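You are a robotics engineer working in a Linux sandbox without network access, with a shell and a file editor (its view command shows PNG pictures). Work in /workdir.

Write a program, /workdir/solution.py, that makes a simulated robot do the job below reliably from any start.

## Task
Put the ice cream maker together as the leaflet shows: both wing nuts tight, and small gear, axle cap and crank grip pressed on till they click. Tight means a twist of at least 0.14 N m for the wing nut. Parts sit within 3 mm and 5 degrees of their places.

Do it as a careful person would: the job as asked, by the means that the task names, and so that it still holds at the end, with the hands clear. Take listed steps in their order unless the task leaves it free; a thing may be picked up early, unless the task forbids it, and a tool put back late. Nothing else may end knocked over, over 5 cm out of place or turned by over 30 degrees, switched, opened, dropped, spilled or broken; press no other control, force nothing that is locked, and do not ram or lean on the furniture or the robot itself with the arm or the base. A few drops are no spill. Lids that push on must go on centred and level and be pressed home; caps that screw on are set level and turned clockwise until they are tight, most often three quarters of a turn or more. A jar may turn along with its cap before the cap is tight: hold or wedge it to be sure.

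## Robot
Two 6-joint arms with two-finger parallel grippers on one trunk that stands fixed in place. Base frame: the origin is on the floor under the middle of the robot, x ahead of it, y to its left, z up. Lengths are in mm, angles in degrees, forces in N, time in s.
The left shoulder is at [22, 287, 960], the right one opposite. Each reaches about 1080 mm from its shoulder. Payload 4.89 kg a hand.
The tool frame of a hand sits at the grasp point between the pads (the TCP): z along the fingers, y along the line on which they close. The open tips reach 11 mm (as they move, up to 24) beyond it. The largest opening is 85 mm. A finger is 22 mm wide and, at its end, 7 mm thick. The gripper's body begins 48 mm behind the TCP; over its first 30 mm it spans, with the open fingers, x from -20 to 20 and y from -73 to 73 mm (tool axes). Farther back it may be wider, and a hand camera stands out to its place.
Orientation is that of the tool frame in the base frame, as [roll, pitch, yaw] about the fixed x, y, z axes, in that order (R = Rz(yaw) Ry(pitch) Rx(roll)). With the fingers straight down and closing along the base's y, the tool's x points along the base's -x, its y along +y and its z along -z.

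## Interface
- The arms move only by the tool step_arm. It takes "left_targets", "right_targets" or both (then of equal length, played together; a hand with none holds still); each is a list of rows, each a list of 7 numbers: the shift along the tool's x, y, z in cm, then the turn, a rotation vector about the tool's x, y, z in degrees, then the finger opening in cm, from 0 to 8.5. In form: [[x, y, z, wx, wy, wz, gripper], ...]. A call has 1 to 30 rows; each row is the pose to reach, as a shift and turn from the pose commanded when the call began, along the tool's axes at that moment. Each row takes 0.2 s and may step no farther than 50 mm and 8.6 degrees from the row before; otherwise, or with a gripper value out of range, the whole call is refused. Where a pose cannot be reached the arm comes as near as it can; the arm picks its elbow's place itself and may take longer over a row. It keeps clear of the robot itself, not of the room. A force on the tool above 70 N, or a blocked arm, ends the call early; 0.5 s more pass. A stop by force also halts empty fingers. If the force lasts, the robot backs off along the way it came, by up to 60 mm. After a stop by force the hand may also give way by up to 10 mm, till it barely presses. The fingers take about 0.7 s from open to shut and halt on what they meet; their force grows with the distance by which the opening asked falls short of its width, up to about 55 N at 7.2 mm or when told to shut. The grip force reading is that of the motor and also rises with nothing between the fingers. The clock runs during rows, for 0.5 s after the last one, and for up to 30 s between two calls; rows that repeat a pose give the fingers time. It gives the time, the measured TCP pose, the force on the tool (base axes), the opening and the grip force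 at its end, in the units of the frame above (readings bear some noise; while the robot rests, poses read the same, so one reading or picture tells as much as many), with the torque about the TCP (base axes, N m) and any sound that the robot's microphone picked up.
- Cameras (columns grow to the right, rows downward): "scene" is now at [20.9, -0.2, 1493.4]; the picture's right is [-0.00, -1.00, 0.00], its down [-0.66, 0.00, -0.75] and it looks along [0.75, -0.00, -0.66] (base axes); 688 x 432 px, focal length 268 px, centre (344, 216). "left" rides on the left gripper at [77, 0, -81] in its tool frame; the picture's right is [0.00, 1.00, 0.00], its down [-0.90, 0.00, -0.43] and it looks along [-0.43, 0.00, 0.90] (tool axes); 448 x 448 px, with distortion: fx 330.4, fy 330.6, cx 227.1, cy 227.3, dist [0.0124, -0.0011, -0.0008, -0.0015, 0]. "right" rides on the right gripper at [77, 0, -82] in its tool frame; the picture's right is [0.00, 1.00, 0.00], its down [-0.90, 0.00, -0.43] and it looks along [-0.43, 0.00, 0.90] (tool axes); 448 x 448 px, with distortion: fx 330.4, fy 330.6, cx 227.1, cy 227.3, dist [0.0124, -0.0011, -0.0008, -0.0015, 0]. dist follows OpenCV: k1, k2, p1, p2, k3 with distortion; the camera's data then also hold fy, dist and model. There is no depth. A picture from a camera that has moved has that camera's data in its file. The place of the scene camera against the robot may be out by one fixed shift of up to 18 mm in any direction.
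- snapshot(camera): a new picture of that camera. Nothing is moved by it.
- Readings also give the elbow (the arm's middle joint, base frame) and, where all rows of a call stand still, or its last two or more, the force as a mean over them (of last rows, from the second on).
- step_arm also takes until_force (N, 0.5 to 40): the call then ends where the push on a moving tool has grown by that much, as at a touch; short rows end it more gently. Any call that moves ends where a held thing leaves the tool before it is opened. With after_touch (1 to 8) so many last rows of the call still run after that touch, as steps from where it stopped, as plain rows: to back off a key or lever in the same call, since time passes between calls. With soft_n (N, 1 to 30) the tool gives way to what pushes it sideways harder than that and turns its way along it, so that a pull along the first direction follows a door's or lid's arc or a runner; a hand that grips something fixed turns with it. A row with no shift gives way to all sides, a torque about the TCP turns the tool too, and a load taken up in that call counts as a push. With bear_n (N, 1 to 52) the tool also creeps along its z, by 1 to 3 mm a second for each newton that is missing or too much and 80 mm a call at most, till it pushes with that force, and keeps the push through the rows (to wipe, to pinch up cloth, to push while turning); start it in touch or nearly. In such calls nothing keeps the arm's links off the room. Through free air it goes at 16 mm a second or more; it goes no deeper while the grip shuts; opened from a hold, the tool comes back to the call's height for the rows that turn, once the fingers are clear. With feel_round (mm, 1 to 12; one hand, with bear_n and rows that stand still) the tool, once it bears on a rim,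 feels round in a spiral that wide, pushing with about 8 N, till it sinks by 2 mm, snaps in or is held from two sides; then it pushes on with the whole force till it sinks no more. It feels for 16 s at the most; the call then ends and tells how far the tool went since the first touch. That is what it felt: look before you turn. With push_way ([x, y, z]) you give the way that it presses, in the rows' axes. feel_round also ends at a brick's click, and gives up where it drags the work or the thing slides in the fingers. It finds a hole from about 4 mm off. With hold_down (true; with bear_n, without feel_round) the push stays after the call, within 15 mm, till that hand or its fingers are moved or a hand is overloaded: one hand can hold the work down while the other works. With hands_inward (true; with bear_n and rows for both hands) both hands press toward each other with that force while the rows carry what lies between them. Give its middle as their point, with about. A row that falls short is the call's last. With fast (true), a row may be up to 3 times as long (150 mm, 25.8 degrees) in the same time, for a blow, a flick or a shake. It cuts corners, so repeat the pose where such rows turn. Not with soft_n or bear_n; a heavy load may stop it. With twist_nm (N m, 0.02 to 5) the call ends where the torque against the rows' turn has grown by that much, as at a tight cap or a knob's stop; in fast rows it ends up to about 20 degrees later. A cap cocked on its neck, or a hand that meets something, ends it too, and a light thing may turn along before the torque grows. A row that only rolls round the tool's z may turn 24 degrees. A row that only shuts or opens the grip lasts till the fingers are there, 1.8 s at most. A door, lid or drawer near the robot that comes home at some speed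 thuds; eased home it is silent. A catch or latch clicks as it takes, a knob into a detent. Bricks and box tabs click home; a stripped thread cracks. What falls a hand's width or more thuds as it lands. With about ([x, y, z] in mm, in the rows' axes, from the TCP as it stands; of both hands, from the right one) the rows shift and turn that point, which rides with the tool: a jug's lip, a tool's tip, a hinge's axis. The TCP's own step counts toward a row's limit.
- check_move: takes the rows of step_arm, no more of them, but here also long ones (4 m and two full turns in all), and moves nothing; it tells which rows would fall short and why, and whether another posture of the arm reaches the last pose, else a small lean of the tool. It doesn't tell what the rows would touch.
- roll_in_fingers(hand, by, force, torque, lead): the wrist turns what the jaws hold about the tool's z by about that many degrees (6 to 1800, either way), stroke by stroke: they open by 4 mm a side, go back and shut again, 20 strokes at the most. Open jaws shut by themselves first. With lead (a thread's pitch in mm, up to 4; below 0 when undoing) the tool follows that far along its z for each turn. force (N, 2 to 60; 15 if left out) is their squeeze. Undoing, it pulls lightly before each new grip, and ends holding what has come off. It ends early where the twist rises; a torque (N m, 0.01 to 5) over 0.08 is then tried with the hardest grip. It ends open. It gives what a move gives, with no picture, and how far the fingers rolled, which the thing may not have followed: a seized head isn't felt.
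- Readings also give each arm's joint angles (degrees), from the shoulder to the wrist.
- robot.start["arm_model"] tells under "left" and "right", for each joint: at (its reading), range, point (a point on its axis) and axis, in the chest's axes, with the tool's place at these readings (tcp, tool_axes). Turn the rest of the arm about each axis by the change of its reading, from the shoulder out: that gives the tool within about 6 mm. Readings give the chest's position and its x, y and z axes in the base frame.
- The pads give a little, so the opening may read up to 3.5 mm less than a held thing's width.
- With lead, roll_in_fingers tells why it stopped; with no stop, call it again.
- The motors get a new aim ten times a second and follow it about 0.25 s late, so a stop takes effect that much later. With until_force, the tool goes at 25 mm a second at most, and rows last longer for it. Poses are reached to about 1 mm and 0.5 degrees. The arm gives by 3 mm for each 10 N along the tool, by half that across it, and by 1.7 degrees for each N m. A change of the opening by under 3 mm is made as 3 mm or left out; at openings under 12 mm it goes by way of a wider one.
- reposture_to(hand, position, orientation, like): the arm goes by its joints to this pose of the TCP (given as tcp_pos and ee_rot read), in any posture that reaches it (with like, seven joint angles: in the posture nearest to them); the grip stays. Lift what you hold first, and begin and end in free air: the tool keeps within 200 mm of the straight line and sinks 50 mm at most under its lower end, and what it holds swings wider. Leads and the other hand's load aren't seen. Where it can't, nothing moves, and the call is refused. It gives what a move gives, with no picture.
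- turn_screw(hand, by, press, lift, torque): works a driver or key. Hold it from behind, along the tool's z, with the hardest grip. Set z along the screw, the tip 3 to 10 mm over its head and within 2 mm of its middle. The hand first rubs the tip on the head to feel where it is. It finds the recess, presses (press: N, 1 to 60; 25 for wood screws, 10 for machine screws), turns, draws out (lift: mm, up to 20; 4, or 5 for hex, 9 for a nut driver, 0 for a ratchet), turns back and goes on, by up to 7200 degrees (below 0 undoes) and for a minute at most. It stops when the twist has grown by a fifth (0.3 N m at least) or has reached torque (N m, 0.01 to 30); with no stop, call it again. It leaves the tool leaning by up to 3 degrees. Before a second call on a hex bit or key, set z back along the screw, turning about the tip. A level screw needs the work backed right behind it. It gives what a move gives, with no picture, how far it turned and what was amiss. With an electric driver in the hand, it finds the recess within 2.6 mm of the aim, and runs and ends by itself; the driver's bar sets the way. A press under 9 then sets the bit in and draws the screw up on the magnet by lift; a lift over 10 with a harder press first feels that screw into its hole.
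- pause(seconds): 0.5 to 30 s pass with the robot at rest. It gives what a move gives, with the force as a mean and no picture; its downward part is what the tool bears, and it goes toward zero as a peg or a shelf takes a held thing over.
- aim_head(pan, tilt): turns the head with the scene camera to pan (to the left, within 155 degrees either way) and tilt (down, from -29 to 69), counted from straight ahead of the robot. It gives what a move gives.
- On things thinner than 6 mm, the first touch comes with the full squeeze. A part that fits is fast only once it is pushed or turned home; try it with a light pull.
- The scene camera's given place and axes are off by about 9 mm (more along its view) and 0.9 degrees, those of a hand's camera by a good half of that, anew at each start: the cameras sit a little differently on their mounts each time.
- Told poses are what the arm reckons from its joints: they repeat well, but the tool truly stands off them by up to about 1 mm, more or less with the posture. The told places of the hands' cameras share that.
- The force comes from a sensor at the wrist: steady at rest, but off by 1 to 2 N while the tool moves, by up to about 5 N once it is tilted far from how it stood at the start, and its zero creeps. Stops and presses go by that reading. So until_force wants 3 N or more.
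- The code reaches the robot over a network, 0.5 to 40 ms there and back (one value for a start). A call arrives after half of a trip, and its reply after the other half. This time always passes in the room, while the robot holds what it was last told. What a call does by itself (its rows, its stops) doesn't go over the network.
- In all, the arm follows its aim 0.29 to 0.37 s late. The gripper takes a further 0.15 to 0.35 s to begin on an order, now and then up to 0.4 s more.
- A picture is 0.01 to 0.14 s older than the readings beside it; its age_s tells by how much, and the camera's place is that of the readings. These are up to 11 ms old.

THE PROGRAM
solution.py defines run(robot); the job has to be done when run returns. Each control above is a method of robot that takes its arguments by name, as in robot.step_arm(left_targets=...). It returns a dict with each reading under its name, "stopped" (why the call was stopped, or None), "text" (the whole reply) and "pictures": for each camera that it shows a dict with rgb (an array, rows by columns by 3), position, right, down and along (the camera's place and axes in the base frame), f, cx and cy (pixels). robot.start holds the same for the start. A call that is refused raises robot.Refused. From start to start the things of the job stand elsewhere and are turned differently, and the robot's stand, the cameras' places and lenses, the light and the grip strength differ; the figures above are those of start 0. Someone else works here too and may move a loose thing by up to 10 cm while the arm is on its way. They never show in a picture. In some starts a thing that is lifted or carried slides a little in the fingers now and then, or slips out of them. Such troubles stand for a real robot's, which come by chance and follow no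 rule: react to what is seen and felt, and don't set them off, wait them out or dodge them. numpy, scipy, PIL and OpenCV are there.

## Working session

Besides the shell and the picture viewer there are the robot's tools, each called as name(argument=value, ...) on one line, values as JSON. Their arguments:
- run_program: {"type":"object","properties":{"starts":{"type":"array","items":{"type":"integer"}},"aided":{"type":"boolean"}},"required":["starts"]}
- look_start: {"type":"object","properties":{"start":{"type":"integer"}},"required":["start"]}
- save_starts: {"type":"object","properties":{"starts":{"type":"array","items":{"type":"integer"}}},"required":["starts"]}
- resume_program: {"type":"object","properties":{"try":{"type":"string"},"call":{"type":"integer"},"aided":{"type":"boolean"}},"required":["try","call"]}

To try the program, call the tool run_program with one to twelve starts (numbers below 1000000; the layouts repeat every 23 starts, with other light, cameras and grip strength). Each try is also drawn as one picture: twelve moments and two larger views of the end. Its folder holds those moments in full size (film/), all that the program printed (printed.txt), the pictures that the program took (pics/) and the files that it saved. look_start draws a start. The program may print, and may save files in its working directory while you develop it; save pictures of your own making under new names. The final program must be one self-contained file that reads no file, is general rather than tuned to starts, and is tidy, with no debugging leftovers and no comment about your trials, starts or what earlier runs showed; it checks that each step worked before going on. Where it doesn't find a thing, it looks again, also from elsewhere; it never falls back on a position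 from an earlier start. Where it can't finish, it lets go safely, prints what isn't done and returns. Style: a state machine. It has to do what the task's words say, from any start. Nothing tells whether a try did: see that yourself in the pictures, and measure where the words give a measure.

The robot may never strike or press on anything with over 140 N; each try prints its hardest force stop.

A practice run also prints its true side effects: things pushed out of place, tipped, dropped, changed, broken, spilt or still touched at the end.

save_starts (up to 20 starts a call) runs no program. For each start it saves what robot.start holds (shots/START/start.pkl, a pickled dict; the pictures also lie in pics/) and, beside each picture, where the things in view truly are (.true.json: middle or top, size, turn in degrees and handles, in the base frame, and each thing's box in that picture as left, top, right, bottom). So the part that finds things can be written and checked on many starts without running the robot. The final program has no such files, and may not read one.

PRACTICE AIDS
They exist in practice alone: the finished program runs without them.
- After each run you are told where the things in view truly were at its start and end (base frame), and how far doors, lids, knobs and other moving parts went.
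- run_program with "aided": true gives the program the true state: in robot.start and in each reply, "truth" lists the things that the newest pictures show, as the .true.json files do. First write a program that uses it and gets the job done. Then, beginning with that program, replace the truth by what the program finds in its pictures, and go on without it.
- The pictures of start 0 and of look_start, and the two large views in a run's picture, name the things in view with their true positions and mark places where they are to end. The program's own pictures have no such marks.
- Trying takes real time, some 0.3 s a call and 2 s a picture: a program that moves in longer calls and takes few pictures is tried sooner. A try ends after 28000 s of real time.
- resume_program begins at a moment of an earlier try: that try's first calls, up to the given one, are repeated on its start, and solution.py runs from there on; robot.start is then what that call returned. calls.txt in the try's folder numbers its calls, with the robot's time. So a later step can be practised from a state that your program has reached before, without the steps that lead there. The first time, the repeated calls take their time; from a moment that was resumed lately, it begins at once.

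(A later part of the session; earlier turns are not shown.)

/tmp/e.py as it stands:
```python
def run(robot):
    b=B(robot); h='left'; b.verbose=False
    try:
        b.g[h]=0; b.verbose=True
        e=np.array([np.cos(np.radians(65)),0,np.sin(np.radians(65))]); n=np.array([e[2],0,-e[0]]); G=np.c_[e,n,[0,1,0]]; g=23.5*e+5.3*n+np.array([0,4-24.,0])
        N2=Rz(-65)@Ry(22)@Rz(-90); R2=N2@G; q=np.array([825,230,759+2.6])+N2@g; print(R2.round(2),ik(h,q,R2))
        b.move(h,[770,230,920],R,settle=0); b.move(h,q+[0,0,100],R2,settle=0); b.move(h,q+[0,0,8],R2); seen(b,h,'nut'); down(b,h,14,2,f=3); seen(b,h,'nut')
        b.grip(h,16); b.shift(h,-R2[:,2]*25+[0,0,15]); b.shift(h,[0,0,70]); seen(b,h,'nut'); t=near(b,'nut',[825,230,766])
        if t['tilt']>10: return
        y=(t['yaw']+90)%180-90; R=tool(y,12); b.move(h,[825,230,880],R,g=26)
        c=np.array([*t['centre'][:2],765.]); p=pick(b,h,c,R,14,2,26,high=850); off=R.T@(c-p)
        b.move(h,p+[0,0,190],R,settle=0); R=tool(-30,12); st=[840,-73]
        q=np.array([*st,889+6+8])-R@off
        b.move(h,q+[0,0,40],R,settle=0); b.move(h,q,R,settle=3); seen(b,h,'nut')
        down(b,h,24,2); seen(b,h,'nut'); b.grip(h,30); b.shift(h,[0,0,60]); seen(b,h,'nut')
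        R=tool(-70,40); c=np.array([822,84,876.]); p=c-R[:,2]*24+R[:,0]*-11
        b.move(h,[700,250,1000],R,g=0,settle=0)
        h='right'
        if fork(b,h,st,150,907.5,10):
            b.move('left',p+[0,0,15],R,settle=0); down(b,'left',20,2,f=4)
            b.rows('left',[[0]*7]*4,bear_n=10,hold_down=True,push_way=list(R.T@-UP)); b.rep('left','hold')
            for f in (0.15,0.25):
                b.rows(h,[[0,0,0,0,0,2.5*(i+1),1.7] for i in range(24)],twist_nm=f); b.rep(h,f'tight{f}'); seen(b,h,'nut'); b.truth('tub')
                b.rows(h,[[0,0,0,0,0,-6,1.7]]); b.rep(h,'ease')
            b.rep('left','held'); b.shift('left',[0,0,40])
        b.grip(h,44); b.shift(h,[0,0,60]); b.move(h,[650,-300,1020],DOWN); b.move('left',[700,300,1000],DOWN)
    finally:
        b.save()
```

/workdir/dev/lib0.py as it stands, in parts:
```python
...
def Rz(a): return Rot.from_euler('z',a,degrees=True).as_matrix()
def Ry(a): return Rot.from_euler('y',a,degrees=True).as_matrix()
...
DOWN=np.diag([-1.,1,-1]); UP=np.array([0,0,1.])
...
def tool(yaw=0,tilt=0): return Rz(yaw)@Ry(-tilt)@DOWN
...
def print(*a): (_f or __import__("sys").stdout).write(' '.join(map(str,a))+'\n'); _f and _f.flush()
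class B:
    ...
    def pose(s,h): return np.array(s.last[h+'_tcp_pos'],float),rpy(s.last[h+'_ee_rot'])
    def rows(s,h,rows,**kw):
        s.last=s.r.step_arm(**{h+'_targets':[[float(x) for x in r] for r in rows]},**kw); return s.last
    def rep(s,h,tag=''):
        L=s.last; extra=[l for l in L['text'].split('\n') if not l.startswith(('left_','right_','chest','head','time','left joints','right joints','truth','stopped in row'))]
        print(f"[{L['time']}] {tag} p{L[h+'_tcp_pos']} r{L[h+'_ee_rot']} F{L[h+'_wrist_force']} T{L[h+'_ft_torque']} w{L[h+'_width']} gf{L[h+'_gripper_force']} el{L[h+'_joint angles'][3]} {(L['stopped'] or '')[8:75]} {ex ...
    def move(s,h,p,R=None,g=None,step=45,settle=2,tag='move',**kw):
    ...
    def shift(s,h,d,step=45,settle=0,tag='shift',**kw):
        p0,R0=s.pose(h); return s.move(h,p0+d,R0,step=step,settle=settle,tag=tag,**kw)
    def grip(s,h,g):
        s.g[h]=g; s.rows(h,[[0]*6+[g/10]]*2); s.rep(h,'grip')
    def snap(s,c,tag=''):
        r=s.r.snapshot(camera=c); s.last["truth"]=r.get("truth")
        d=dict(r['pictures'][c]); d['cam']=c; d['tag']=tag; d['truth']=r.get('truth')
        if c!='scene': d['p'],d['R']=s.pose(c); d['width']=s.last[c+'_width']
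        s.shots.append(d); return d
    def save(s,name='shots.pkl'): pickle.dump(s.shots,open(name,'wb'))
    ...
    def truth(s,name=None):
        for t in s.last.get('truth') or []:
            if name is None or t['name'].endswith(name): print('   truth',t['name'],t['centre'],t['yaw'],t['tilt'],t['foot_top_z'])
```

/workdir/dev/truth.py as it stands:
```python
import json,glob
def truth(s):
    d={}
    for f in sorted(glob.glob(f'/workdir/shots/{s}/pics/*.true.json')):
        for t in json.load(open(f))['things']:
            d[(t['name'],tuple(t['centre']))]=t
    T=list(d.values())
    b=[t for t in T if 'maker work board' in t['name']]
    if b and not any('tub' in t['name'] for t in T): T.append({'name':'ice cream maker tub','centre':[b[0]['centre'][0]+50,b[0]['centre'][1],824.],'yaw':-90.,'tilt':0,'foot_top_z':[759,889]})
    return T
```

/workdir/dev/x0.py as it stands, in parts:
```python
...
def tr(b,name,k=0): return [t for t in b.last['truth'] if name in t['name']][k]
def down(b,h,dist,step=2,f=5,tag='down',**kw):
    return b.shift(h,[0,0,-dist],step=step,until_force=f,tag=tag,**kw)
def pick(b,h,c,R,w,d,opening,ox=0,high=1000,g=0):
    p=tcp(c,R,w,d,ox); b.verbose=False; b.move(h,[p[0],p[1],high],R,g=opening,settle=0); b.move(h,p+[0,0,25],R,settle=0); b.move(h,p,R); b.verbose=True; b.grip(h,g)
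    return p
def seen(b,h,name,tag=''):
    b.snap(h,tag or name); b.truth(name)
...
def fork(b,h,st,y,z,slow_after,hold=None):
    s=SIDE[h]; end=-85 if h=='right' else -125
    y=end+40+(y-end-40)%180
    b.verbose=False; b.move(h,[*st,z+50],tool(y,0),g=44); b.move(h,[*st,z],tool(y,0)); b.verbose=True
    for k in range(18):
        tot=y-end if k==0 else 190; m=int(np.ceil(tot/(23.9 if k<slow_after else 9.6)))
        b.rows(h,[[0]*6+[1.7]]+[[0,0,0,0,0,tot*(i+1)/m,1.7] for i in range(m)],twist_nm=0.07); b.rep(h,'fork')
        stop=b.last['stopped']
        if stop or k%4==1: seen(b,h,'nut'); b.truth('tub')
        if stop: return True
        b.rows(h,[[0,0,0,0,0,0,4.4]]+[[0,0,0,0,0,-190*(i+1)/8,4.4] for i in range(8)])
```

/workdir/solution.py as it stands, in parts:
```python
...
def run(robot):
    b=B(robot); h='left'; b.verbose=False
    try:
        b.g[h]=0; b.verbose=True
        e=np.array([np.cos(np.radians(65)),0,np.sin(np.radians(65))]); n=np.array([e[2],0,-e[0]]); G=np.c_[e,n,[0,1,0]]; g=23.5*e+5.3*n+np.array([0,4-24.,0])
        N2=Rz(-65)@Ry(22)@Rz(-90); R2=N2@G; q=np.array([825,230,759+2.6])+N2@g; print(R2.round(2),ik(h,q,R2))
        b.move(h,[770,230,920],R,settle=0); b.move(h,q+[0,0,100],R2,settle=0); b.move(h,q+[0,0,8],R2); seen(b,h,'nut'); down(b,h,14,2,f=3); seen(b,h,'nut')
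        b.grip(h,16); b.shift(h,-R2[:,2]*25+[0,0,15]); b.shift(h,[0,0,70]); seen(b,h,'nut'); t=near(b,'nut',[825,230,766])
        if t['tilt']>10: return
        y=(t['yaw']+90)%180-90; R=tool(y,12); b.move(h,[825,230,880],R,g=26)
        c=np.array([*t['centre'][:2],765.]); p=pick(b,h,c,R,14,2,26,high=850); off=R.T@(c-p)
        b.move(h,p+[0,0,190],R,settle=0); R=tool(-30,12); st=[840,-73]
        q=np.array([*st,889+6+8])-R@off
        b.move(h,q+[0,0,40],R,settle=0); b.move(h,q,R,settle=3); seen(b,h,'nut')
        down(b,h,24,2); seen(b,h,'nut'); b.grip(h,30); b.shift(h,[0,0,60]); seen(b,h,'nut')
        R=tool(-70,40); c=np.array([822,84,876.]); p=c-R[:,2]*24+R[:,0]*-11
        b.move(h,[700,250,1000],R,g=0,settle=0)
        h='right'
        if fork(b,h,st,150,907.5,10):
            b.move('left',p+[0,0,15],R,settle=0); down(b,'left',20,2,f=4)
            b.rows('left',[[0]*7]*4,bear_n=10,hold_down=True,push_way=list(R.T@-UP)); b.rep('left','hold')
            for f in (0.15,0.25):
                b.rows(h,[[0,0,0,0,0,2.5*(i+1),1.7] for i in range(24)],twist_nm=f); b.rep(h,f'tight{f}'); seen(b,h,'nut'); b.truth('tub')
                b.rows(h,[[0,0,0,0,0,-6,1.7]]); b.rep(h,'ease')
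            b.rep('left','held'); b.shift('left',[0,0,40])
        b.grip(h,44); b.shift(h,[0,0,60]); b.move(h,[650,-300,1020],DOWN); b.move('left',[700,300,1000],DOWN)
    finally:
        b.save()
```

```bash
cd /workdir; cat runs/013_start27/log.txt | cut -c1-230
```

```text
[[-0.24 -0.89  0.39]
 [-0.49 -0.24 -0.84]
 [ 0.84 -0.39 -0.37]] [-13.39008501  59.0237877   92.91168929 178.41359622  24.7402944
  93.74231693]
```

```bash
cd /workdir; sed -i 's/\[770,230,920\],R,/[770,230,920],None,/' /tmp/e.py; cat dev/lib0.py dev/x0.py /tmp/e.py | sed 's/if t\[.tilt.\]>10: return/pass/; s/if fork(b/if 1 or fork(b/' > solution.py; python dev/mock.py 27 && cat dev/lib0.py dev/x0.py /tmp/e.py > solution.py
```

```text
calls 39 time 58.7
```

resume_program(try="012_start27", call=171, aided=true)

```text
start 27: the program ran to its end; ended at 372 s after 61 calls; force stops 0; side effects: none; picture: runs/014_start27/film.png
truly, at the start (base frame, mm): cream can middle [837.0, 172.0, 798.0], turned 26.0 degrees; dasher middle [725.0, 170.0, 820.0], turned -90.0 degrees; can cover middle [870.0, 290.0, 770.0], turned -90.0 degrees; gear bridge middle [861.0, -230.0, 786.0], turned -90.0 degrees; flanged bush middle [791.0, 411.0, 767.0], turned 78.0 degrees; wheel spacer middle [882.0, 378.0, 763.0], turned 116.0 degrees; crank wheel middle [715.0, -180.0, 774.0], turned -90.0 degrees; wing nut middle [728.0, 88.0, 766.0], turned -145.0 degrees; wing nut middle [644.0, 173.0, 768.0], turned -49.0 degrees; small gear middle [833.0, -382.0, 764.0], turned -162.0 degrees; axle cap middle [680.0, -285.0, 767.0], turned -90.0 degrees; crank grip middle [700.0, -329.0, 770.0], turned 176.0 degrees; ice cream maker work board middle [790.0, 0.0, 774.0], turned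 -90.0 degrees
truly, at the end (base frame, mm): cream can middle [840.0, 1.0, 810.0], turned 23.0 degrees; dasher middle [839.0, 0.0, 835.0], turned -90.0 degrees; can cover middle [840.0, 0.0, 854.0], turned -90.0 degrees; gear bridge middle [861.0, 0.0, 886.0], turned -90.0 degrees; flanged bush middle [791.0, 411.0, 767.0], turned 78.0 degrees; wheel spacer middle [882.0, 378.0, 763.0], turned 116.0 degrees; crank wheel middle [715.0, -180.0, 774.0], turned -90.0 degrees; wing nut middle [839.0, -73.0, 887.0], turned -132.0 degrees; wing nut middle [840.0, 74.0, 885.0], turned -94.0 degrees; small gear middle [833.0, -382.0, 764.0], turned -162.0 degrees; axle cap middle [680.0, -285.0, 767.0], turned -90.0 degrees; crank grip middle [700.0, -334.0, 770.0], turned -106.0 degrees; ice cream maker tub middle [840.0, 1.0, 824.0], turned -90.0 degrees; ice cream maker work board middle [790.0, 0.0, 774.0], turned -90.0 degrees
```

```bash
cd /workdir; cat runs/014_start27/log.txt | cut -c1-230
```

```text
[[-0.24 -0.89  0.39]
 [-0.49 -0.24 -0.84]
 [ 0.84 -0.39 -0.37]] [-13.39008501  59.0237877   92.91168929 178.41359622  24.7402944
  93.74231693]
[247.3] move p[770.4,229.5,920.3] r[160.8,-9.0,101.8] F[-0.3,-0.3,-0.1] T[0.04,-0.07,0.0] w9.2 gf55.0 el86.4  
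[253.5] move p[807.1,234.4,887.1] r[-133.9,-57.4,-116.1] F[-1.6,1.9,1.2] T[0.01,-0.06,0.18] w9.2 gf54.7 el95.4  
[255.2] move p[806.9,233.9,794.0] r[-133.4,-57.0,-116.6] F[-1.6,1.9,0.7] T[-0.01,-0.08,0.17] w9.2 gf54.7 el93.2  
   truth wing nut [826.0, 227.0, 777.0] 28.0 22 [766.0, 789.0]
[256.9] down p[807.2,233.8,786.3] r[-133.4,-57.0,-116.7] F[-1.4,1.5,1.5] T[0.02,-0.1,0.19] w9.2 gf54.5 el92.8 in row 6 (left hand): the force on the tool changed by as much as w 
   truth wing nut [827.0, 227.0, 770.0] 28.0 22 [759.0, 781.0]
[258.4] grip p[807.2,233.8,786.3] r[-133.4,-57.0,-116.6] F[-1.6,1.8,0.8] T[-0.01,-0.08,0.16] w15.9 gf0.0 el92.8  
[259.2] shift p[796.9,254.7,810.8] r[-133.4,-57.0,-116.6] F[-1.2,1.8,0.3] T[-0.07,-0.11,0.12] w15.9 gf0.1 el96.4  
[260.3] shift p[796.9,255.2,881.1] r[-133.5,-57.0,-116.5] F[-1.2,1.4,0.4] T[-0.05,-0.1,0.12] w15.9 gf0.1 el97.9  
   truth wing nut [825.0, 231.0, 768.0] 32.0 0 [759.0, 777.0]
   truth wing nut [840.0, 74.0, 885.0] -94.0 0 [876.0, 894.0]
[264.2] move p[825.2,230.0,880.4] r[180.0,12.0,-147.7] F[-0.3,0.0,0.3] T[0.01,-0.05,-0.01] w25.9 gf0.1 el72.5  
[268.7] grip p[821.4,227.6,786.1] r[-180.0,12.0,-147.7] F[0.0,-0.2,0.9] T[0.0,0.0,0.0] w14.1 gf55.0 el76.4  
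[270.3] move p[820.9,229.0,976.0] r[-179.9,11.9,-148.2] F[-0.1,-0.1,0.0] T[0.0,-0.01,-0.02] w14.1 gf55.0 el66.9  
[272.7] move p[836.7,-70.6,964.3] r[179.8,12.0,149.8] F[0.0,0.4,0.3] T[-0.03,0.01,-0.03] w14.1 gf55.0 el28.8  
[274.2] move p[836.3,-70.8,924.6] r[179.9,11.9,150.4] F[-0.1,-0.2,0.9] T[0.06,-0.01,0.01] w14.1 gf54.4 el34.0  
   truth wing nut [840.0, -73.0, 906.0] -30.0 0 [897.0, 915.0]
[276.6] down p[835.9,-70.9,909.2] r[179.9,11.9,150.4] F[0.1,-0.1,1.3] T[-0.01,-0.02,0.0] w14.1 gf54.8 el35.7 in row 9 (left hand): the force on the tool changed by as much as w 
   truth wing nut [840.0, -73.0, 891.0] -30.0 0 [882.0, 900.0]
[278.5] grip p[835.9,-70.9,909.2] r[179.9,11.9,150.4] F[-0.2,0.2,1.0] T[-0.01,-0.02,0.01] w30.3 gf0.0 el35.7  
[279.6] shift p[835.8,-70.9,968.9] r[179.9,11.9,150.4] F[0.0,-0.1,0.2] T[0.01,-0.04,-0.01] w30.3 gf0.1 el28.1  
   truth wing nut [840.0, -73.0, 891.0] -30.0 0 [882.0, 900.0]
[282.7] move p[702.1,249.4,999.4] r[-179.8,40.0,109.8] F[-0.7,0.9,1.0] T[-0.01,-0.07,0.05] w0.0 gf44.7 el100.8  
[288.6] fork p[839.7,-73.1,907.4] r[179.9,-0.2,95.0] F[-0.8,-1.3,0.8] T[-0.05,-0.02,0.02] w16.6 gf0.5 el40.8  
[295.2] fork p[840.1,-73.0,907.8] r[-179.9,-0.2,95.2] F[-1.2,0.3,1.3] T[-0.08,0.04,0.0] w17.0 gf1.2 el40.2  
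   truth wing nut [840.0, -73.0, 891.0] 125.0 0 [882.0, 900.0]
   truth ice cream maker tub [840.0, 0.0, 824.0] -90.0 0 [759.0, 889.0]
[302.1] fork p[840.2,-73.0,907.9] r[-179.8,-0.2,95.3] F[-1.8,-0.3,0.6] T[0.0,0.08,0.01] w17.0 gf1.1 el40.1  
[308.8] fork p[840.1,-73.2,907.3] r[-179.8,-0.2,95.1] F[-0.8,0.0,0.3] T[-0.13,0.03,0.02] w17.0 gf0.2 el40.2  
[314.9] fork p[839.8,-73.3,907.6] r[-179.9,-0.1,95.3] F[-0.8,-0.4,1.1] T[-0.17,0.08,0.01] w17.8 gf0.8 el40.4  
[321.5] fork p[840.4,-73.1,908.0] r[-179.9,-0.2,95.0] F[-1.8,0.0,0.6] T[-0.07,0.04,0.01] w17.8 gf0.9 el40.2  
   truth wing nut [839.0, -73.0, 889.0] 125.0 0 [880.0, 898.0]
   truth ice cream maker tub [840.0, 1.0, 824.0] -90.0 0 [759.0, 889.0]
[328.0] fork p[840.2,-73.6,907.9] r[-179.9,0.0,95.2] F[-1.1,-2.0,0.4] T[0.01,-0.01,0.02] w16.6 gf0.5 el40.1  
[334.9] fork p[839.8,-73.3,907.6] r[180.0,-0.3,95.1] F[0.0,0.2,1.5] T[-0.13,-0.02,0.01] w16.6 gf0.5 el40.6  
[340.5] fork p[840.2,-72.9,907.9] r[180.0,-0.1,130.3] F[-0.5,0.9,1.1] T[-0.11,-0.07,0.0] w16.6 gf0.1 el40.1 in row 9 (right hand): the torque grew by the amount asked; the com 
   truth wing nut [839.0, -73.0, 887.0] -39.0 0 [878.0, 896.0]
   truth ice cream maker tub [840.0, 1.0, 824.0] -90.0 0 [759.0, 889.0]
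[342.3] move p[819.8,90.1,916.2] r[-179.9,39.8,109.8] F[-0.4,0.7,0.4] T[-0.04,-0.06,0.06] w0.0 gf43.9 el78.4  
[344.9] down p[819.5,90.1,901.0] r[179.9,39.9,109.9] F[-0.8,0.5,1.8] T[0.08,-0.09,0.09] w0.0 gf44.7 el79.2 in row 10 (left hand): the force on the tool changed by as much as  
[346.3] hold p[819.5,90.2,900.9] r[179.8,40.1,109.8] F[-2.0,0.7,10.3] T[0.0,-0.08,0.08] w0.0 gf44.9 el79.3  
[351.7] tight0.15 p[839.8,-73.5,908.3] r[179.9,-0.1,70.3] F[1.2,1.4,0.3] T[-0.15,0.01,0.02] w17.0 gf1.2 el40.7  
   truth wing nut [839.0, -73.0, 887.0] -78.0 0 [878.0, 896.0]
   truth ice cream maker tub [840.0, 1.0, 824.0] -90.0 0 [759.0, 889.0]
[352.6] ease p[840.4,-73.2,908.3] r[-179.9,0.0,76.5] F[0.3,0.6,1.1] T[-0.07,0.05,-0.02] w16.6 gf0.0 el39.9  
[358.0] tight0.25 p[840.5,-73.9,908.0] r[-179.9,-0.1,19.4] F[-1.5,2.2,0.1] T[-0.01,0.01,0.02] w17.0 gf1.1 el40.4  ['right hand out of reach,approached as far as the arm can: row 24 (row 24: joint 6 at its end (1 is at the shoulder
   truth wing nut [839.0, -73.0, 887.0] -131.0 0 [878.0, 896.0]
   truth ice cream maker tub [840.0, 1.0, 824.0] -90.0 0 [759.0, 889.0]
[358.9] ease p[840.5,-74.3,908.4] r[-179.9,-0.2,25.6] F[0.2,0.8,0.8] T[-0.1,0.03,-0.01] w16.6 gf0.0 el40.5  
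[358.9] held p[819.7,90.2,900.9] r[179.7,40.2,109.7] F[-1.4,0.3,10.6] T[0.01,-0.1,0.06] w0.0 gf45.1 el79.3  
[360.6] shift p[819.7,91.6,936.8] r[-180.0,39.9,109.9] F[-0.8,0.6,0.7] T[0.02,-0.1,0.05] w0.0 gf43.9 el77.8  
[362.2] grip p[840.6,-74.1,908.1] r[-179.9,-0.1,25.5] F[0.1,0.0,0.7] T[0.0,0.02,-0.01] w44.0 gf0.0 el40.5  
[363.2] shift p[840.6,-75.2,968.1] r[-179.9,-0.2,25.5] F[0.0,0.6,0.3] T[-0.08,-0.01,-0.01] w44.0 gf0.1 el33.1  
[368.9] move p[650.2,-299.2,1020.5] r[179.8,-0.5,179.8] F[0.5,-0.2,0.5] T[0.03,0.08,-0.02] w44.0 gf0.0 el90.4  
[372.3] move p[699.6,300.6,998.6] r[-179.8,0.0,180.0] F[-0.5,-0.2,1.2] T[0.03,-0.09,0.0] w0.0 gf44.4 el84.4  
```

```bash
cd /workdir; tail -1 runs/014_start27/calls.txt
sed -i 's/twist_nm=0.07/twist_nm=0.1/' dev/x0.py
cat > /tmp/e.py <<'EOF'
def ins(b,h,name,cz,w,d,opening,R,R2,st,seat,clear,ox=0,c=None,press=0):
    b.verbose=False
    t=tr(b,name) if c is None else None
    c=np.array([*t['centre'][:2],t['foot_top_z'][0]+cz]) if c is None else c
    p=pick(b,h,c,R,w,d,opening,ox,high=900); off=R.T@(c-p)
    b.move(h,[p[0],p[1],990],R,settle=0); q=np.array([*st,seat+cz])-R2@off
    b.verbose=False; b.move(h,q+[0,0,clear+45],R2,settle=0); b.verbose=True; b.move(h,q+[0,0,clear+6],R2,settle=3); seen(b,h,name); print('expect z',q[2])
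    down(b,h,clear+10,2.5); seen(b,h,name)
    if press:
        for f in (12,25,40):
            b.rows(h,[[0]*7]*5,bear_n=f,push_way=list(R2.T@-UP)); b.rep(h,f'bear{f}')
            if 'click' in b.last['text']: break
        seen(b,h,name); b.truth('tub')
    b.grip(h,opening); b.shift(h,[0,0,60]); seen(b,h,name)
def over(b,h,xy,R,g):
    b.verbose=False; b.move(h,[*b.pose(h)[0][:2],990],settle=0); b.move(h,[*xy,990],R,g=g,settle=0); b.move(h,[*xy,900],R); b.snap(h,'over')
def run(robot):
    b=B(robot); h='right'; b.verbose=False; st=[839.7,-73.2]
    try:
        R=tool(-70,40); c=np.array([822,84,876.]); p=c-R[:,2]*24+R[:,0]*-11
        b.move('left',[700,250,1000],R,g=0,settle=0)
        if fork(b,h,st,-132,906.5,2):
            b.move('left',p+[0,0,10],R,settle=0); down(b,'left',20,2,f=4)
            b.rows('left',[[0]*7]*4,bear_n=10,hold_down=True,push_way=list(R.T@-UP)); b.rep('left','hold')
            for f in (0.2,0.3,0.45):
                b.rows(h,[[0,0,0,0,0,2.5*(i+1),1.7] for i in range(20)],twist_nm=f); b.rep(h,f'tight{f}'); seen(b,h,'nut'); b.truth('tub')
                b.rows(h,[[0,0,0,0,0,-6,1.7]]); b.rep(h,'ease')
            b.rep('left','held'); b.shift('left',[0,0,40])
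        b.grip(h,44); b.shift(h,[0,0,60]); b.move(h,[650,-300,1020],DOWN)
        h='left'; R=tool(-15,10)
        over(b,h,(791,411),R,36); ins(b,h,'bush',13,24,2,36,R,tool(0,10),(839.7,0.3),869,26)
        R=tool(-15,15); over(b,h,(882,378),R,36); ins(b,h,'spacer',6,24,1.5,36,R,tool(-15,15),(896.7,0.3),876,30); b.move(h,[650,300,1000],DOWN)
        h='right'; R=tool(-162+180+18-18,10); over(b,h,(833,-382),R,46); ins(b,h,'small gear',6,34.3,2,46,R,tool(0,10),(839.7,0.3),885,10,press=1)
        R=tool(0,28); over(b,h,(740,-180),R,24); t=tr(b,'wheel'if 0 else'crank wheel'); c=np.array([t['centre'][0]+31,t['centre'][1],759+23.]); ins(b,h,'crank wheel',23,7.8,5,24,R,R,(896.7+31,0.3),885,21,c=c); b.truth('small gear')
        R=tool(15,18); over(b,h,(680,-285),R,30); ins(b,h,'cap',9,18.2,3,30,R,R,(896.7,0.3),895,11,press=1)
    finally:
        b.save()
EOF
cat dev/lib0.py dev/x0.py /tmp/e.py | sed 's/if fork(b/if 1 or fork(b/' > solution.py; python dev/mock.py 27 && cat dev/lib0.py dev/x0.py /tmp/e.py > solution.py
```

```text
232 372.3 s step_arm
calls 111 time 129.6
```

resume_program(try="014_start27", call=232, aided=true)

```text
start 27: the program ran to its end; ended at 552 s after 124 calls; force stops 0; side effects: none; picture: runs/015_start27/film.png
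truly, at the start (base frame, mm): cream can middle [837.0, 172.0, 798.0], turned 26.0 degrees; dasher middle [725.0, 170.0, 820.0], turned -90.0 degrees; can cover middle [870.0, 290.0, 770.0], turned -90.0 degrees; gear bridge middle [861.0, -230.0, 786.0], turned -90.0 degrees; flanged bush middle [791.0, 411.0, 767.0], turned 78.0 degrees; wheel spacer middle [882.0, 378.0, 763.0], turned 116.0 degrees; crank wheel middle [715.0, -180.0, 774.0], turned -90.0 degrees; wing nut middle [728.0, 88.0, 766.0], turned -145.0 degrees; wing nut middle [644.0, 173.0, 768.0], turned -49.0 degrees; small gear middle [833.0, -382.0, 764.0], turned -162.0 degrees; axle cap middle [680.0, -285.0, 767.0], turned -90.0 degrees; crank grip middle [700.0, -329.0, 770.0], turned 176.0 degrees; ice cream maker work board middle [790.0, 0.0, 774.0], turned -90.0 degrees
truly, at the end (base frame, mm): cream can middle [839.0, 1.0, 810.0], turned 22.0 degrees; dasher middle [840.0, 1.0, 835.0], turned -90.0 degrees; can cover middle [840.0, 1.0, 854.0], turned -91.0 degrees; gear bridge middle [861.0, 0.0, 886.0], turned -91.0 degrees; flanged bush middle [840.0, 1.0, 876.0], turned 98.0 degrees; wheel spacer middle [1041.0, 141.0, 754.0], turned 127.0 degrees; crank wheel middle [896.0, -1.0, 891.0], turned -84.0 degrees; wing nut middle [838.0, -73.0, 885.0], turned -156.0 degrees; wing nut middle [841.0, 74.0, 885.0], turned -94.0 degrees; small gear middle [840.0, 1.0, 890.0], turned -179.0 degrees; axle cap middle [903.0, 26.0, 894.0], turned 63.0 degrees; ice cream maker tub middle [840.0, 1.0, 824.0], turned -91.0 degrees; ice cream maker work board middle [790.0, 0.0, 774.0], turned -90.0 degrees; ice cream maker leaflet middle [1117.0, -5.0, 883.0], turned -105.0 degrees
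```

```bash
cd /workdir; cat runs/015_start27/log.txt | cut -c1-250
```

```text
[382.0] fork p[840.2,-74.2,906.5] r[-179.9,0.1,94.9] F[-0.3,-1.0,0.8] T[0.05,-0.03,0.01] w17.0 gf0.5 el40.4  
[387.9] fork p[840.2,-73.5,907.3] r[-179.9,0.0,94.9] F[-1.3,-1.9,0.2] T[-0.03,-0.01,0.02] w17.0 gf0.9 el40.2  
   truth wing nut [839.0, -73.0, 886.0] -55.0 0 [877.0, 895.0]
   truth wing nut [840.0, 74.0, 885.0] -94.0 0 [876.0, 894.0]
   truth ice cream maker tub [840.0, 1.0, 824.0] -90.0 0 [759.0, 889.0]
[397.5] fork p[839.8,-73.7,907.1] r[179.9,0.2,95.0] F[0.0,0.7,1.3] T[-0.12,0.09,0.01] w17.8 gf0.9 el40.6  
[406.4] fork p[840.0,-73.9,906.6] r[180.0,0.2,95.0] F[-0.5,0.2,0.8] T[-0.05,-0.05,0.01] w17.8 gf0.9 el40.4  
[413.4] fork p[840.0,-73.7,906.9] r[-179.9,0.0,-149.8] F[-0.1,0.4,0.7] T[-0.05,-0.01,-0.02] w17.8 gf0.1 el40.6 in row 10 (right hand): the torque grew by the amount asked; the co 
   truth wing nut [839.0, -73.0, 885.0] -118.0 0 [876.0, 894.0]
   truth wing nut [840.0, 74.0, 885.0] -94.0 0 [876.0, 894.0]
   truth ice cream maker tub [840.0, 1.0, 824.0] -90.0 0 [759.0, 889.0]
[415.2] move p[818.9,90.3,911.1] r[179.9,39.9,109.7] F[-1.6,0.7,0.8] T[0.01,-0.19,0.15] w0.0 gf44.5 el78.9  
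[417.2] down p[819.4,90.5,901.1] r[179.8,40.0,109.8] F[-1.0,0.7,1.9] T[0.05,-0.1,0.08] w0.0 gf44.3 el79.2 in row 7 (left hand): the force on the tool changed by as much as w 
[418.7] hold p[819.4,90.6,901.0] r[179.6,40.3,109.6] F[-2.1,0.5,10.7] T[-0.01,-0.08,0.07] w0.0 gf45.1 el79.4  
[420.5] tight0.2 p[839.0,-74.1,907.7] r[-179.8,0.1,-157.5] F[0.4,0.7,0.0] T[-0.1,0.07,0.55] w13.3 gf27.6 el41.0 in row 5 (right hand): the torque grew by the amount asked; the com 
   truth wing nut [839.0, -73.0, 885.0] -133.0 0 [876.0, 894.0]
   truth wing nut [841.0, 74.0, 885.0] -94.0 0 [876.0, 894.0]
   truth ice cream maker tub [840.0, 1.0, 824.0] -91.0 0 [759.0, 889.0]
[421.4] ease p[839.4,-74.0,907.7] r[-179.8,0.2,-152.6] F[0.1,0.5,0.7] T[-0.07,0.03,-0.02] w17.0 gf0.1 el40.9  
[423.6] tight0.3 p[838.9,-74.0,907.5] r[-179.8,0.2,-167.9] F[-0.6,-0.1,0.3] T[-0.01,-0.08,0.34] w18.9 gf12.4 el41.1 in row 9 (right hand): the torque grew by the amount asked; the com 
   truth wing nut [839.0, -73.0, 885.0] -134.0 0 [876.0, 894.0]
   truth wing nut [841.0, 74.0, 885.0] -94.0 0 [876.0, 894.0]
   truth ice cream maker tub [840.0, 1.0, 824.0] -91.0 0 [759.0, 889.0]
[425.1] ease p[838.9,-73.8,907.2] r[-179.8,0.2,-162.5] F[-0.2,0.7,1.4] T[-0.08,-0.04,-0.01] w16.6 gf0.1 el41.1 in row 1 (right hand): the held thing left the tool; the commanded  
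[427.4] tight0.45 p[838.3,-73.8,907.1] r[-179.8,0.3,-180.0] F[0.2,-1.0,1.0] T[0.13,0.01,0.45] w18.1 gf17.2 el41.3 in row 9 (right hand): the torque grew by the amount asked; the com 
   truth wing nut [838.0, -73.0, 885.0] -148.0 0 [876.0, 894.0]
   truth wing nut [841.0, 74.0, 885.0] -94.0 0 [876.0, 894.0]
   truth ice cream maker tub [839.0, 1.0, 824.0] -91.0 0 [759.0, 889.0]
[428.5] ease p[838.7,-73.7,906.8] r[-179.8,0.2,-174.6] F[-0.8,0.2,1.3] T[-0.01,-0.12,-0.02] w17.0 gf0.1 el41.1 in row 1 (right hand): the held thing left the tool; the commanded  
[428.5] held p[819.8,90.7,901.0] r[179.5,40.3,109.5] F[-1.0,1.1,10.5] T[0.01,-0.12,0.03] w0.0 gf44.3 el79.4 in row 1 (right hand): the held thing left the tool; the commanded  
[429.5] shift p[819.3,90.5,936.8] r[179.7,40.0,109.7] F[-1.4,0.8,0.9] T[-0.01,-0.17,0.09] w0.0 gf44.2 el77.9  
[430.9] grip p[839.1,-73.3,907.1] r[-179.8,0.2,-174.7] F[-0.8,-0.2,0.9] T[0.05,-0.12,-0.01] w44.4 gf0.1 el41.1  
[431.9] shift p[838.9,-73.3,966.4] r[-179.8,0.3,-174.7] F[-0.4,0.5,0.5] T[-0.05,-0.06,-0.01] w44.4 gf0.0 el33.9  
[434.4] move p[650.4,-300.8,1020.7] r[-180.0,-0.1,-179.7] F[-0.2,0.3,1.4] T[-0.04,-0.03,-0.02] w44.4 gf0.1 el90.8  
[444.2] grip p[787.3,412.4,793.5] r[179.6,9.8,164.8] F[-0.5,-0.3,1.3] T[0.07,-0.1,0.01] w24.1 gf54.8 el90.1  
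[445.8] move p[787.2,412.6,990.2] r[-180.0,10.2,164.9] F[-0.6,0.4,0.0] T[-0.03,-0.1,-0.04] w24.1 gf54.3 el79.8  
[449.9] move p[835.6,0.2,934.5] r[-180.0,9.9,-179.8] F[-0.4,-0.1,0.8] T[0.04,-0.05,0.0] w24.1 gf55.0 el42.3  
   truth flanged bush [839.0, 0.0, 909.0] 94.0 2 [900.0, 918.0]
expect z 903.2196745387707
[453.1] down p[836.1,0.4,909.1] r[-180.0,9.9,-179.8] F[-0.6,-0.2,0.4] T[0.05,-0.06,-0.03] w24.1 gf54.6 el44.5 in row 14 (left hand): the force on the tool changed by as much as  
   truth flanged bush [840.0, 0.0, 883.0] 94.0 2 [874.0, 892.0]
[454.6] grip p[836.0,0.4,909.0] r[-180.0,9.9,-179.8] F[-0.7,-0.1,1.0] T[0.02,-0.07,-0.04] w36.6 gf0.1 el44.5  
[455.6] shift p[836.1,0.2,968.5] r[-180.0,9.9,-179.8] F[-0.3,-0.3,0.2] T[0.03,-0.07,-0.03] w36.6 gf0.1 el38.3  
   truth flanged bush [839.0, 0.0, 876.0] 96.0 0 [868.0, 885.0]
[467.0] grip p[876.4,379.2,786.3] r[179.8,15.0,165.2] F[-0.3,0.0,1.1] T[0.02,-0.04,-0.01] w24.1 gf55.0 el75.1  
[468.6] move p[876.6,380.3,990.5] r[-179.7,15.0,165.0] F[-0.5,0.2,0.7] T[-0.01,-0.06,-0.02] w24.1 gf54.7 el64.6  
[472.5] move p[891.7,2.4,940.0] r[180.0,14.8,165.4] F[-0.3,0.1,0.7] T[0.01,-0.05,-0.04] w24.1 gf54.3 el31.7  
   truth wheel spacer [897.0, 1.0, 917.0] 116.0 0 [912.0, 922.0]
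expect z 903.2957881572135
[474.3] down p[891.6,2.7,933.2] r[180.0,14.8,165.4] F[-0.8,0.2,2.1] T[0.01,-0.04,0.01] w24.1 gf54.6 el32.6 in row 6 (left hand): the force on the tool changed by as much as w 
   truth wheel spacer [897.0, 1.0, 910.0] 116.0 0 [906.0, 915.0]
[475.9] grip p[891.6,2.7,933.2] r[180.0,14.8,165.4] F[-0.4,0.0,1.1] T[0.01,-0.03,0.0] w36.3 gf0.1 el32.6  ['heard: thud']
[477.0] shift p[891.6,2.7,993.2] r[180.0,14.8,165.4] F[-0.2,0.0,0.5] T[0.03,-0.03,-0.03] w36.3 gf0.1 el23.2  
   truth wheel spacer [1041.0, 141.0, 754.0] 127.0 180 [750.0, 759.0]
[479.9] move p[650.3,299.5,999.7] r[180.0,0.2,179.7] F[-0.7,-0.2,1.4] T[0.06,-0.13,0.0] w36.3 gf0.0 el93.1  
[488.6] grip p[830.0,-383.2,785.5] r[179.9,10.0,-162.0] F[-1.0,0.4,1.1] T[-0.05,-0.12,-0.02] w35.1 gf54.9 el81.1  
[490.3] move p[829.4,-383.2,989.3] r[179.9,10.0,-162.0] F[-0.8,0.2,-0.1] T[-0.02,-0.12,-0.02] w35.1 gf55.0 el70.3  
[494.1] move p[836.6,-0.1,928.1] r[-179.9,9.9,-179.9] F[-0.7,0.7,0.6] T[-0.08,-0.12,-0.02] w35.1 gf55.2 el42.7  
   truth small gear [839.0, 1.0, 907.0] -179.0 0 [902.0, 912.0]
expect z 911.3218152434258
[496.5] down p[836.7,-0.3,912.7] r[-179.9,9.9,-179.9] F[-0.5,0.3,2.1] T[-0.08,-0.06,-0.02] w35.1 gf54.8 el44.0 in row 8 (right hand): the force on the tool changed by as much as  
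   truth small gear [839.0, 1.0, 891.0] -179.0 0 [886.0, 896.0]
[498.2] bear12 p[836.7,-0.2,912.5] r[-180.0,10.2,-179.9] F[-1.4,-0.2,11.8] T[-0.05,-0.07,-0.02] w35.1 gf54.7 el44.3  
[499.8] bear25 p[836.6,0.4,912.3] r[180.0,10.7,-179.9] F[-1.7,-0.4,24.9] T[-0.11,-0.14,-0.01] w35.1 gf54.6 el44.9  
[501.4] bear40 p[837.4,0.6,909.6] r[179.9,11.2,-179.9] F[-4.0,-2.7,38.0] T[-0.1,-0.18,-0.02] w35.1 gf54.5 el45.5  ['heard: snap']
   truth small gear [840.0, 2.0, 890.0] -179.0 0 [885.0, 895.0]
   truth ice cream maker tub [839.0, 1.0, 824.0] -91.0 0 [759.0, 889.0]
[503.7] grip p[837.4,0.2,909.9] r[179.9,11.2,-179.9] F[-0.3,0.3,1.6] T[-0.03,-0.04,-0.02] w45.9 gf0.1 el45.8  
[504.8] shift p[837.0,0.2,946.2] r[180.0,10.2,-179.9] F[-0.4,0.3,0.8] T[-0.04,-0.08,-0.03] w45.9 gf0.2 el40.9  
   truth small gear [840.0, 1.0, 890.0] -179.0 0 [885.0, 895.0]
[515.4] grip p[737.0,-179.7,798.6] r[180.0,28.0,-180.0] F[-1.8,1.3,1.0] T[-0.14,-0.25,-0.08] w8.1 gf54.6 el103.1  
[517.0] move p[736.5,-179.8,989.7] r[180.0,28.0,-180.0] F[-1.7,1.2,-0.4] T[-0.16,-0.27,-0.1] w8.1 gf54.2 el96.3  
[520.2] move p[918.9,0.0,951.9] r[-179.9,28.1,-180.0] F[-1.9,0.7,0.0] T[-0.08,-0.25,-0.05] w8.1 gf55.5 el38.1  
   truth crank wheel [897.0, 1.0, 927.0] -89.0 0 [912.0, 942.0]
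expect z 924.7661278087564
[522.1] down p[919.1,-0.4,944.1] r[-179.9,28.0,-180.0] F[-1.7,0.9,0.4] T[-0.11,-0.22,-0.07] w8.1 gf54.6 el38.8 in row 6 (right hand): the force on the tool changed by as much as  
   truth crank wheel [897.0, 0.0, 920.0] -89.0 1 [904.0, 935.0]
[523.5] grip p[919.1,0.2,944.3] r[-179.9,28.1,-180.0] F[-2.3,0.6,1.0] T[-0.07,-0.29,-0.05] w24.4 gf0.1 el38.7  
[524.6] shift p[919.0,0.2,1003.9] r[-179.9,28.0,180.0] F[-2.2,1.2,0.3] T[-0.14,-0.31,-0.09] w24.4 gf0.0 el32.1  
   truth crank wheel [896.0, -1.0, 891.0] -84.0 0 [876.0, 906.0]
   truth small gear [840.0, 1.0, 890.0] -179.0 0 [885.0, 895.0]
[534.5] grip p[673.9,-286.9,787.2] r[-179.7,17.9,-165.1] F[-1.2,0.3,0.8] T[-0.03,-0.17,-0.03] w17.8 gf54.5 el114.5  
[536.1] move p[673.9,-287.1,989.9] r[179.8,17.7,-164.8] F[-0.4,1.1,0.4] T[-0.16,-0.07,-0.07] w17.8 gf55.1 el104.8  
[541.4] move p[890.6,-0.5,939.4] r[-180.0,17.9,-164.7] F[-1.9,0.0,1.9] T[-0.01,-0.22,-0.03] w17.8 gf54.5 el37.8  
   truth axle cap [896.0, 2.0, 920.0] -90.0 0 [911.0, 928.0]
expect z 923.8243935049495
[543.2] down p[890.5,-0.5,933.7] r[-180.0,17.9,-164.7] F[-2.2,0.2,2.0] T[-0.03,-0.23,-0.03] w17.8 gf54.5 el38.3 in row 6 (right hand): the force on the tool changed by as much as  
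   truth axle cap [896.0, 2.0, 914.0] -90.0 0 [906.0, 922.0]
[544.9] bear12 p[890.5,-0.5,933.7] r[-179.9,18.3,-164.7] F[-2.1,-0.2,11.7] T[-0.08,-0.24,-0.02] w17.8 gf54.7 el39.0  
[546.5] bear25 p[890.8,-0.2,933.4] r[-179.8,18.9,-164.7] F[-3.4,-0.6,24.8] T[-0.14,-0.31,-0.04] w17.8 gf54.4 el39.5  
[548.1] bear40 p[891.2,0.3,930.9] r[-179.8,19.7,-164.6] F[-1.4,2.1,38.4] T[-0.23,-0.45,-0.02] w17.0 gf55.1 el40.8  
   truth axle cap [897.0, 3.0, 913.0] -94.0 3 [905.0, 922.0]
   truth ice cream maker tub [840.0, 1.0, 824.0] -91.0 0 [759.0, 889.0]
[550.6] grip p[891.7,0.4,930.8] r[-179.8,19.7,-164.6] F[-1.1,0.9,1.7] T[-0.14,-0.12,-0.06] w30.0 gf0.1 el40.9  
[551.6] shift p[891.6,-0.6,966.2] r[179.9,17.7,-164.7] F[-1.7,-0.2,0.8] T[0.03,-0.24,-0.02] w30.0 gf0.1 el34.0  
   truth axle cap [903.0, 26.0, 894.0] 63.0 180 [886.0, 902.0]
```

```bash
cd /workdir; grep -n " 455.6" runs/015_start27/calls.txt
cat > /tmp/e.py <<'EOF'
def land(b,h,name,q,R2,clear,err,press):
    b.verbose=False; b.move(h,q+[*err,clear+45],R2,settle=0); b.verbose=True; b.move(h,q+[*err,clear+6],R2,settle=3); seen(b,h,name); print('expect z',q[2])
    down(b,h,clear+10,2.5,f=4); seen(b,h,name)
    if b.pose(h)[0][2]>q[2]+3:
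        b.rows(h,[[0]*7]*3,bear_n=8,feel_round=3,push_way=list(R2.T@-UP)); b.rep(h,'feel'); seen(b,h,name); b.truth('tub')
        if b.pose(h)[0][2]>q[2]+3: down(b,h,b.pose(h)[0][2]-q[2]+3,2.5,f=4); seen(b,h,name)
    if press:
        for f in (15,30,45):
            b.rows(h,[[0]*7]*5,bear_n=f,push_way=list(R2.T@-UP)); b.rep(h,f'bear{f}')
            if 'heard' in b.last['text']: break
        seen(b,h,name); b.truth('tub')
def ins(b,h,name,cz,w,d,opening,R,R2,st,seat,clear,err=(0,0),c=None,press=0):
    b.verbose=False
    t=tr(b,name) if c is None else None
    c=np.array([*t['centre'][:2],t['foot_top_z'][0]+cz]) if c is None else c
    p=pick(b,h,c,R,w,d,opening,0,high=900); off=R.T@(c-p); b.verbose=False
    b.move(h,[p[0],p[1],990],R,settle=0); q=np.array([*st,seat+cz])-R2@off
    land(b,h,name,q,R2,clear,err,press)
    b.grip(h,opening); b.shift(h,[0,0,60]); seen(b,h,name)
def over(b,h,xy,R,g):
    b.verbose=False; b.move(h,[*b.pose(h)[0][:2],990],settle=0); b.move(h,[*xy,990],R,g=g,settle=0); b.move(h,[*xy,900],R); b.snap(h,'over')
def run(robot):
    b=B(robot); h='left'; b.verbose=False; ax=(896.6,-0.2)
    try:
        R=tool(-15,15); over(b,h,(882,378),R,36); ins(b,h,'spacer',6,24,1.5,36,R,tool(-15,15),ax,876,30,(1.5,1)); b.move(h,[650,300,1000],DOWN)
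        h='right'; R=tool(18,10); over(b,h,(833,-382),R,46); ins(b,h,'small gear',6,34.3,2,46,R,tool(0,10),(839.6,0.6),885,10,(-1,1.5),press=1)
        R=tool(0,28); over(b,h,(740,-180),R,24); t=tr(b,'crank wheel'); c=np.array([t['centre'][0]+31,t['centre'][1],759+23.]); ins(b,h,'crank wheel',23,7.8,5,24,R,R,(ax[0]+31,ax[1]),885,21,(1,1.5),c=c); b.truth('small gear')
        R=tool(15,18); over(b,h,(680,-285),R,30); ins(b,h,'cap',9,18.2,3,30,R,R,ax,895,11,(1.5,-1),press=1)
        R=tool(-6,-35); over(b,h,(700,-334),R,34); t=tr(b,'grip'); print(t); w=tr(b,'crank wheel'); print(w)
        a=Rz(-6)@Ry(86)@UP; c=np.array(t['centre'])+a*7+[0,0,0.5]; p=pick(b,h,c,R,22.4,5,34,0,high=900); off=R.T@(c-p); b.verbose=False
        b.move(h,[p[0],p[1],990],R,settle=0); seen(b,h,'grip'); R2=tool(10,51); pin=np.array(w['centre'][:2])+31*(Rz(w['yaw']+90)@[1,0,0])[:2]
        q=np.array([*pin,895+25])-R2@off; land(b,h,'grip',q,R2,20,(0,0),1)
        b.grip(h,34); b.shift(h,[0,0,60]); seen(b,h,'grip'); b.truth()
        b.move(h,[650,-300,1020],DOWN)
    finally:
        b.save()
EOF
cat dev/lib0.py dev/x0.py /tmp/e.py > solution.py; python dev/mock.py 27
```

```text
278:278 455.6 s step_arm
calls 100 time 106.6
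```

resume_program(try="015_start27", call=278, aided=true)

```text
start 27: the program ran to its end; ended at 608 s after 110 calls; force stops 0; side effects: none; picture: runs/016_start27/film.png
truly, at the start (base frame, mm): cream can middle [837.0, 172.0, 798.0], turned 26.0 degrees; dasher middle [725.0, 170.0, 820.0], turned -90.0 degrees; can cover middle [870.0, 290.0, 770.0], turned -90.0 degrees; gear bridge middle [861.0, -230.0, 786.0], turned -90.0 degrees; flanged bush middle [791.0, 411.0, 767.0], turned 78.0 degrees; wheel spacer middle [882.0, 378.0, 763.0], turned 116.0 degrees; crank wheel middle [715.0, -180.0, 774.0], turned -90.0 degrees; wing nut middle [728.0, 88.0, 766.0], turned -145.0 degrees; wing nut middle [644.0, 173.0, 768.0], turned -49.0 degrees; small gear middle [833.0, -382.0, 764.0], turned -162.0 degrees; axle cap middle [680.0, -285.0, 767.0], turned -90.0 degrees; crank grip middle [700.0, -329.0, 770.0], turned 176.0 degrees; ice cream maker work board middle [790.0, 0.0, 774.0], turned -90.0 degrees
truly, at the end (base frame, mm): cream can middle [843.0, -2.0, 810.0], turned 17.0 degrees; dasher middle [843.0, -2.0, 835.0], turned -94.0 degrees; can cover middle [843.0, -2.0, 854.0], turned -95.0 degrees; gear bridge middle [863.0, -5.0, 886.0], turned -96.0 degrees; flanged bush middle [843.0, -2.0, 876.0], turned 120.0 degrees; wheel spacer middle [898.0, -8.0, 880.0], turned 112.0 degrees; crank wheel middle [899.0, -8.0, 900.0], turned -91.0 degrees; wing nut middle [834.0, -75.0, 885.0], turned -161.0 degrees; wing nut middle [850.0, 71.0, 885.0], turned -99.0 degrees; small gear middle [843.0, -2.0, 890.0], turned 176.0 degrees; crank grip middle [930.0, -9.0, 913.0], turned -145.0 degrees; ice cream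 maker work board middle [790.0, 0.0, 774.0], turned -90.0 degrees; ice cream maker tub middle [842.0, -2.0, 824.0], turned -96.0 degrees
```

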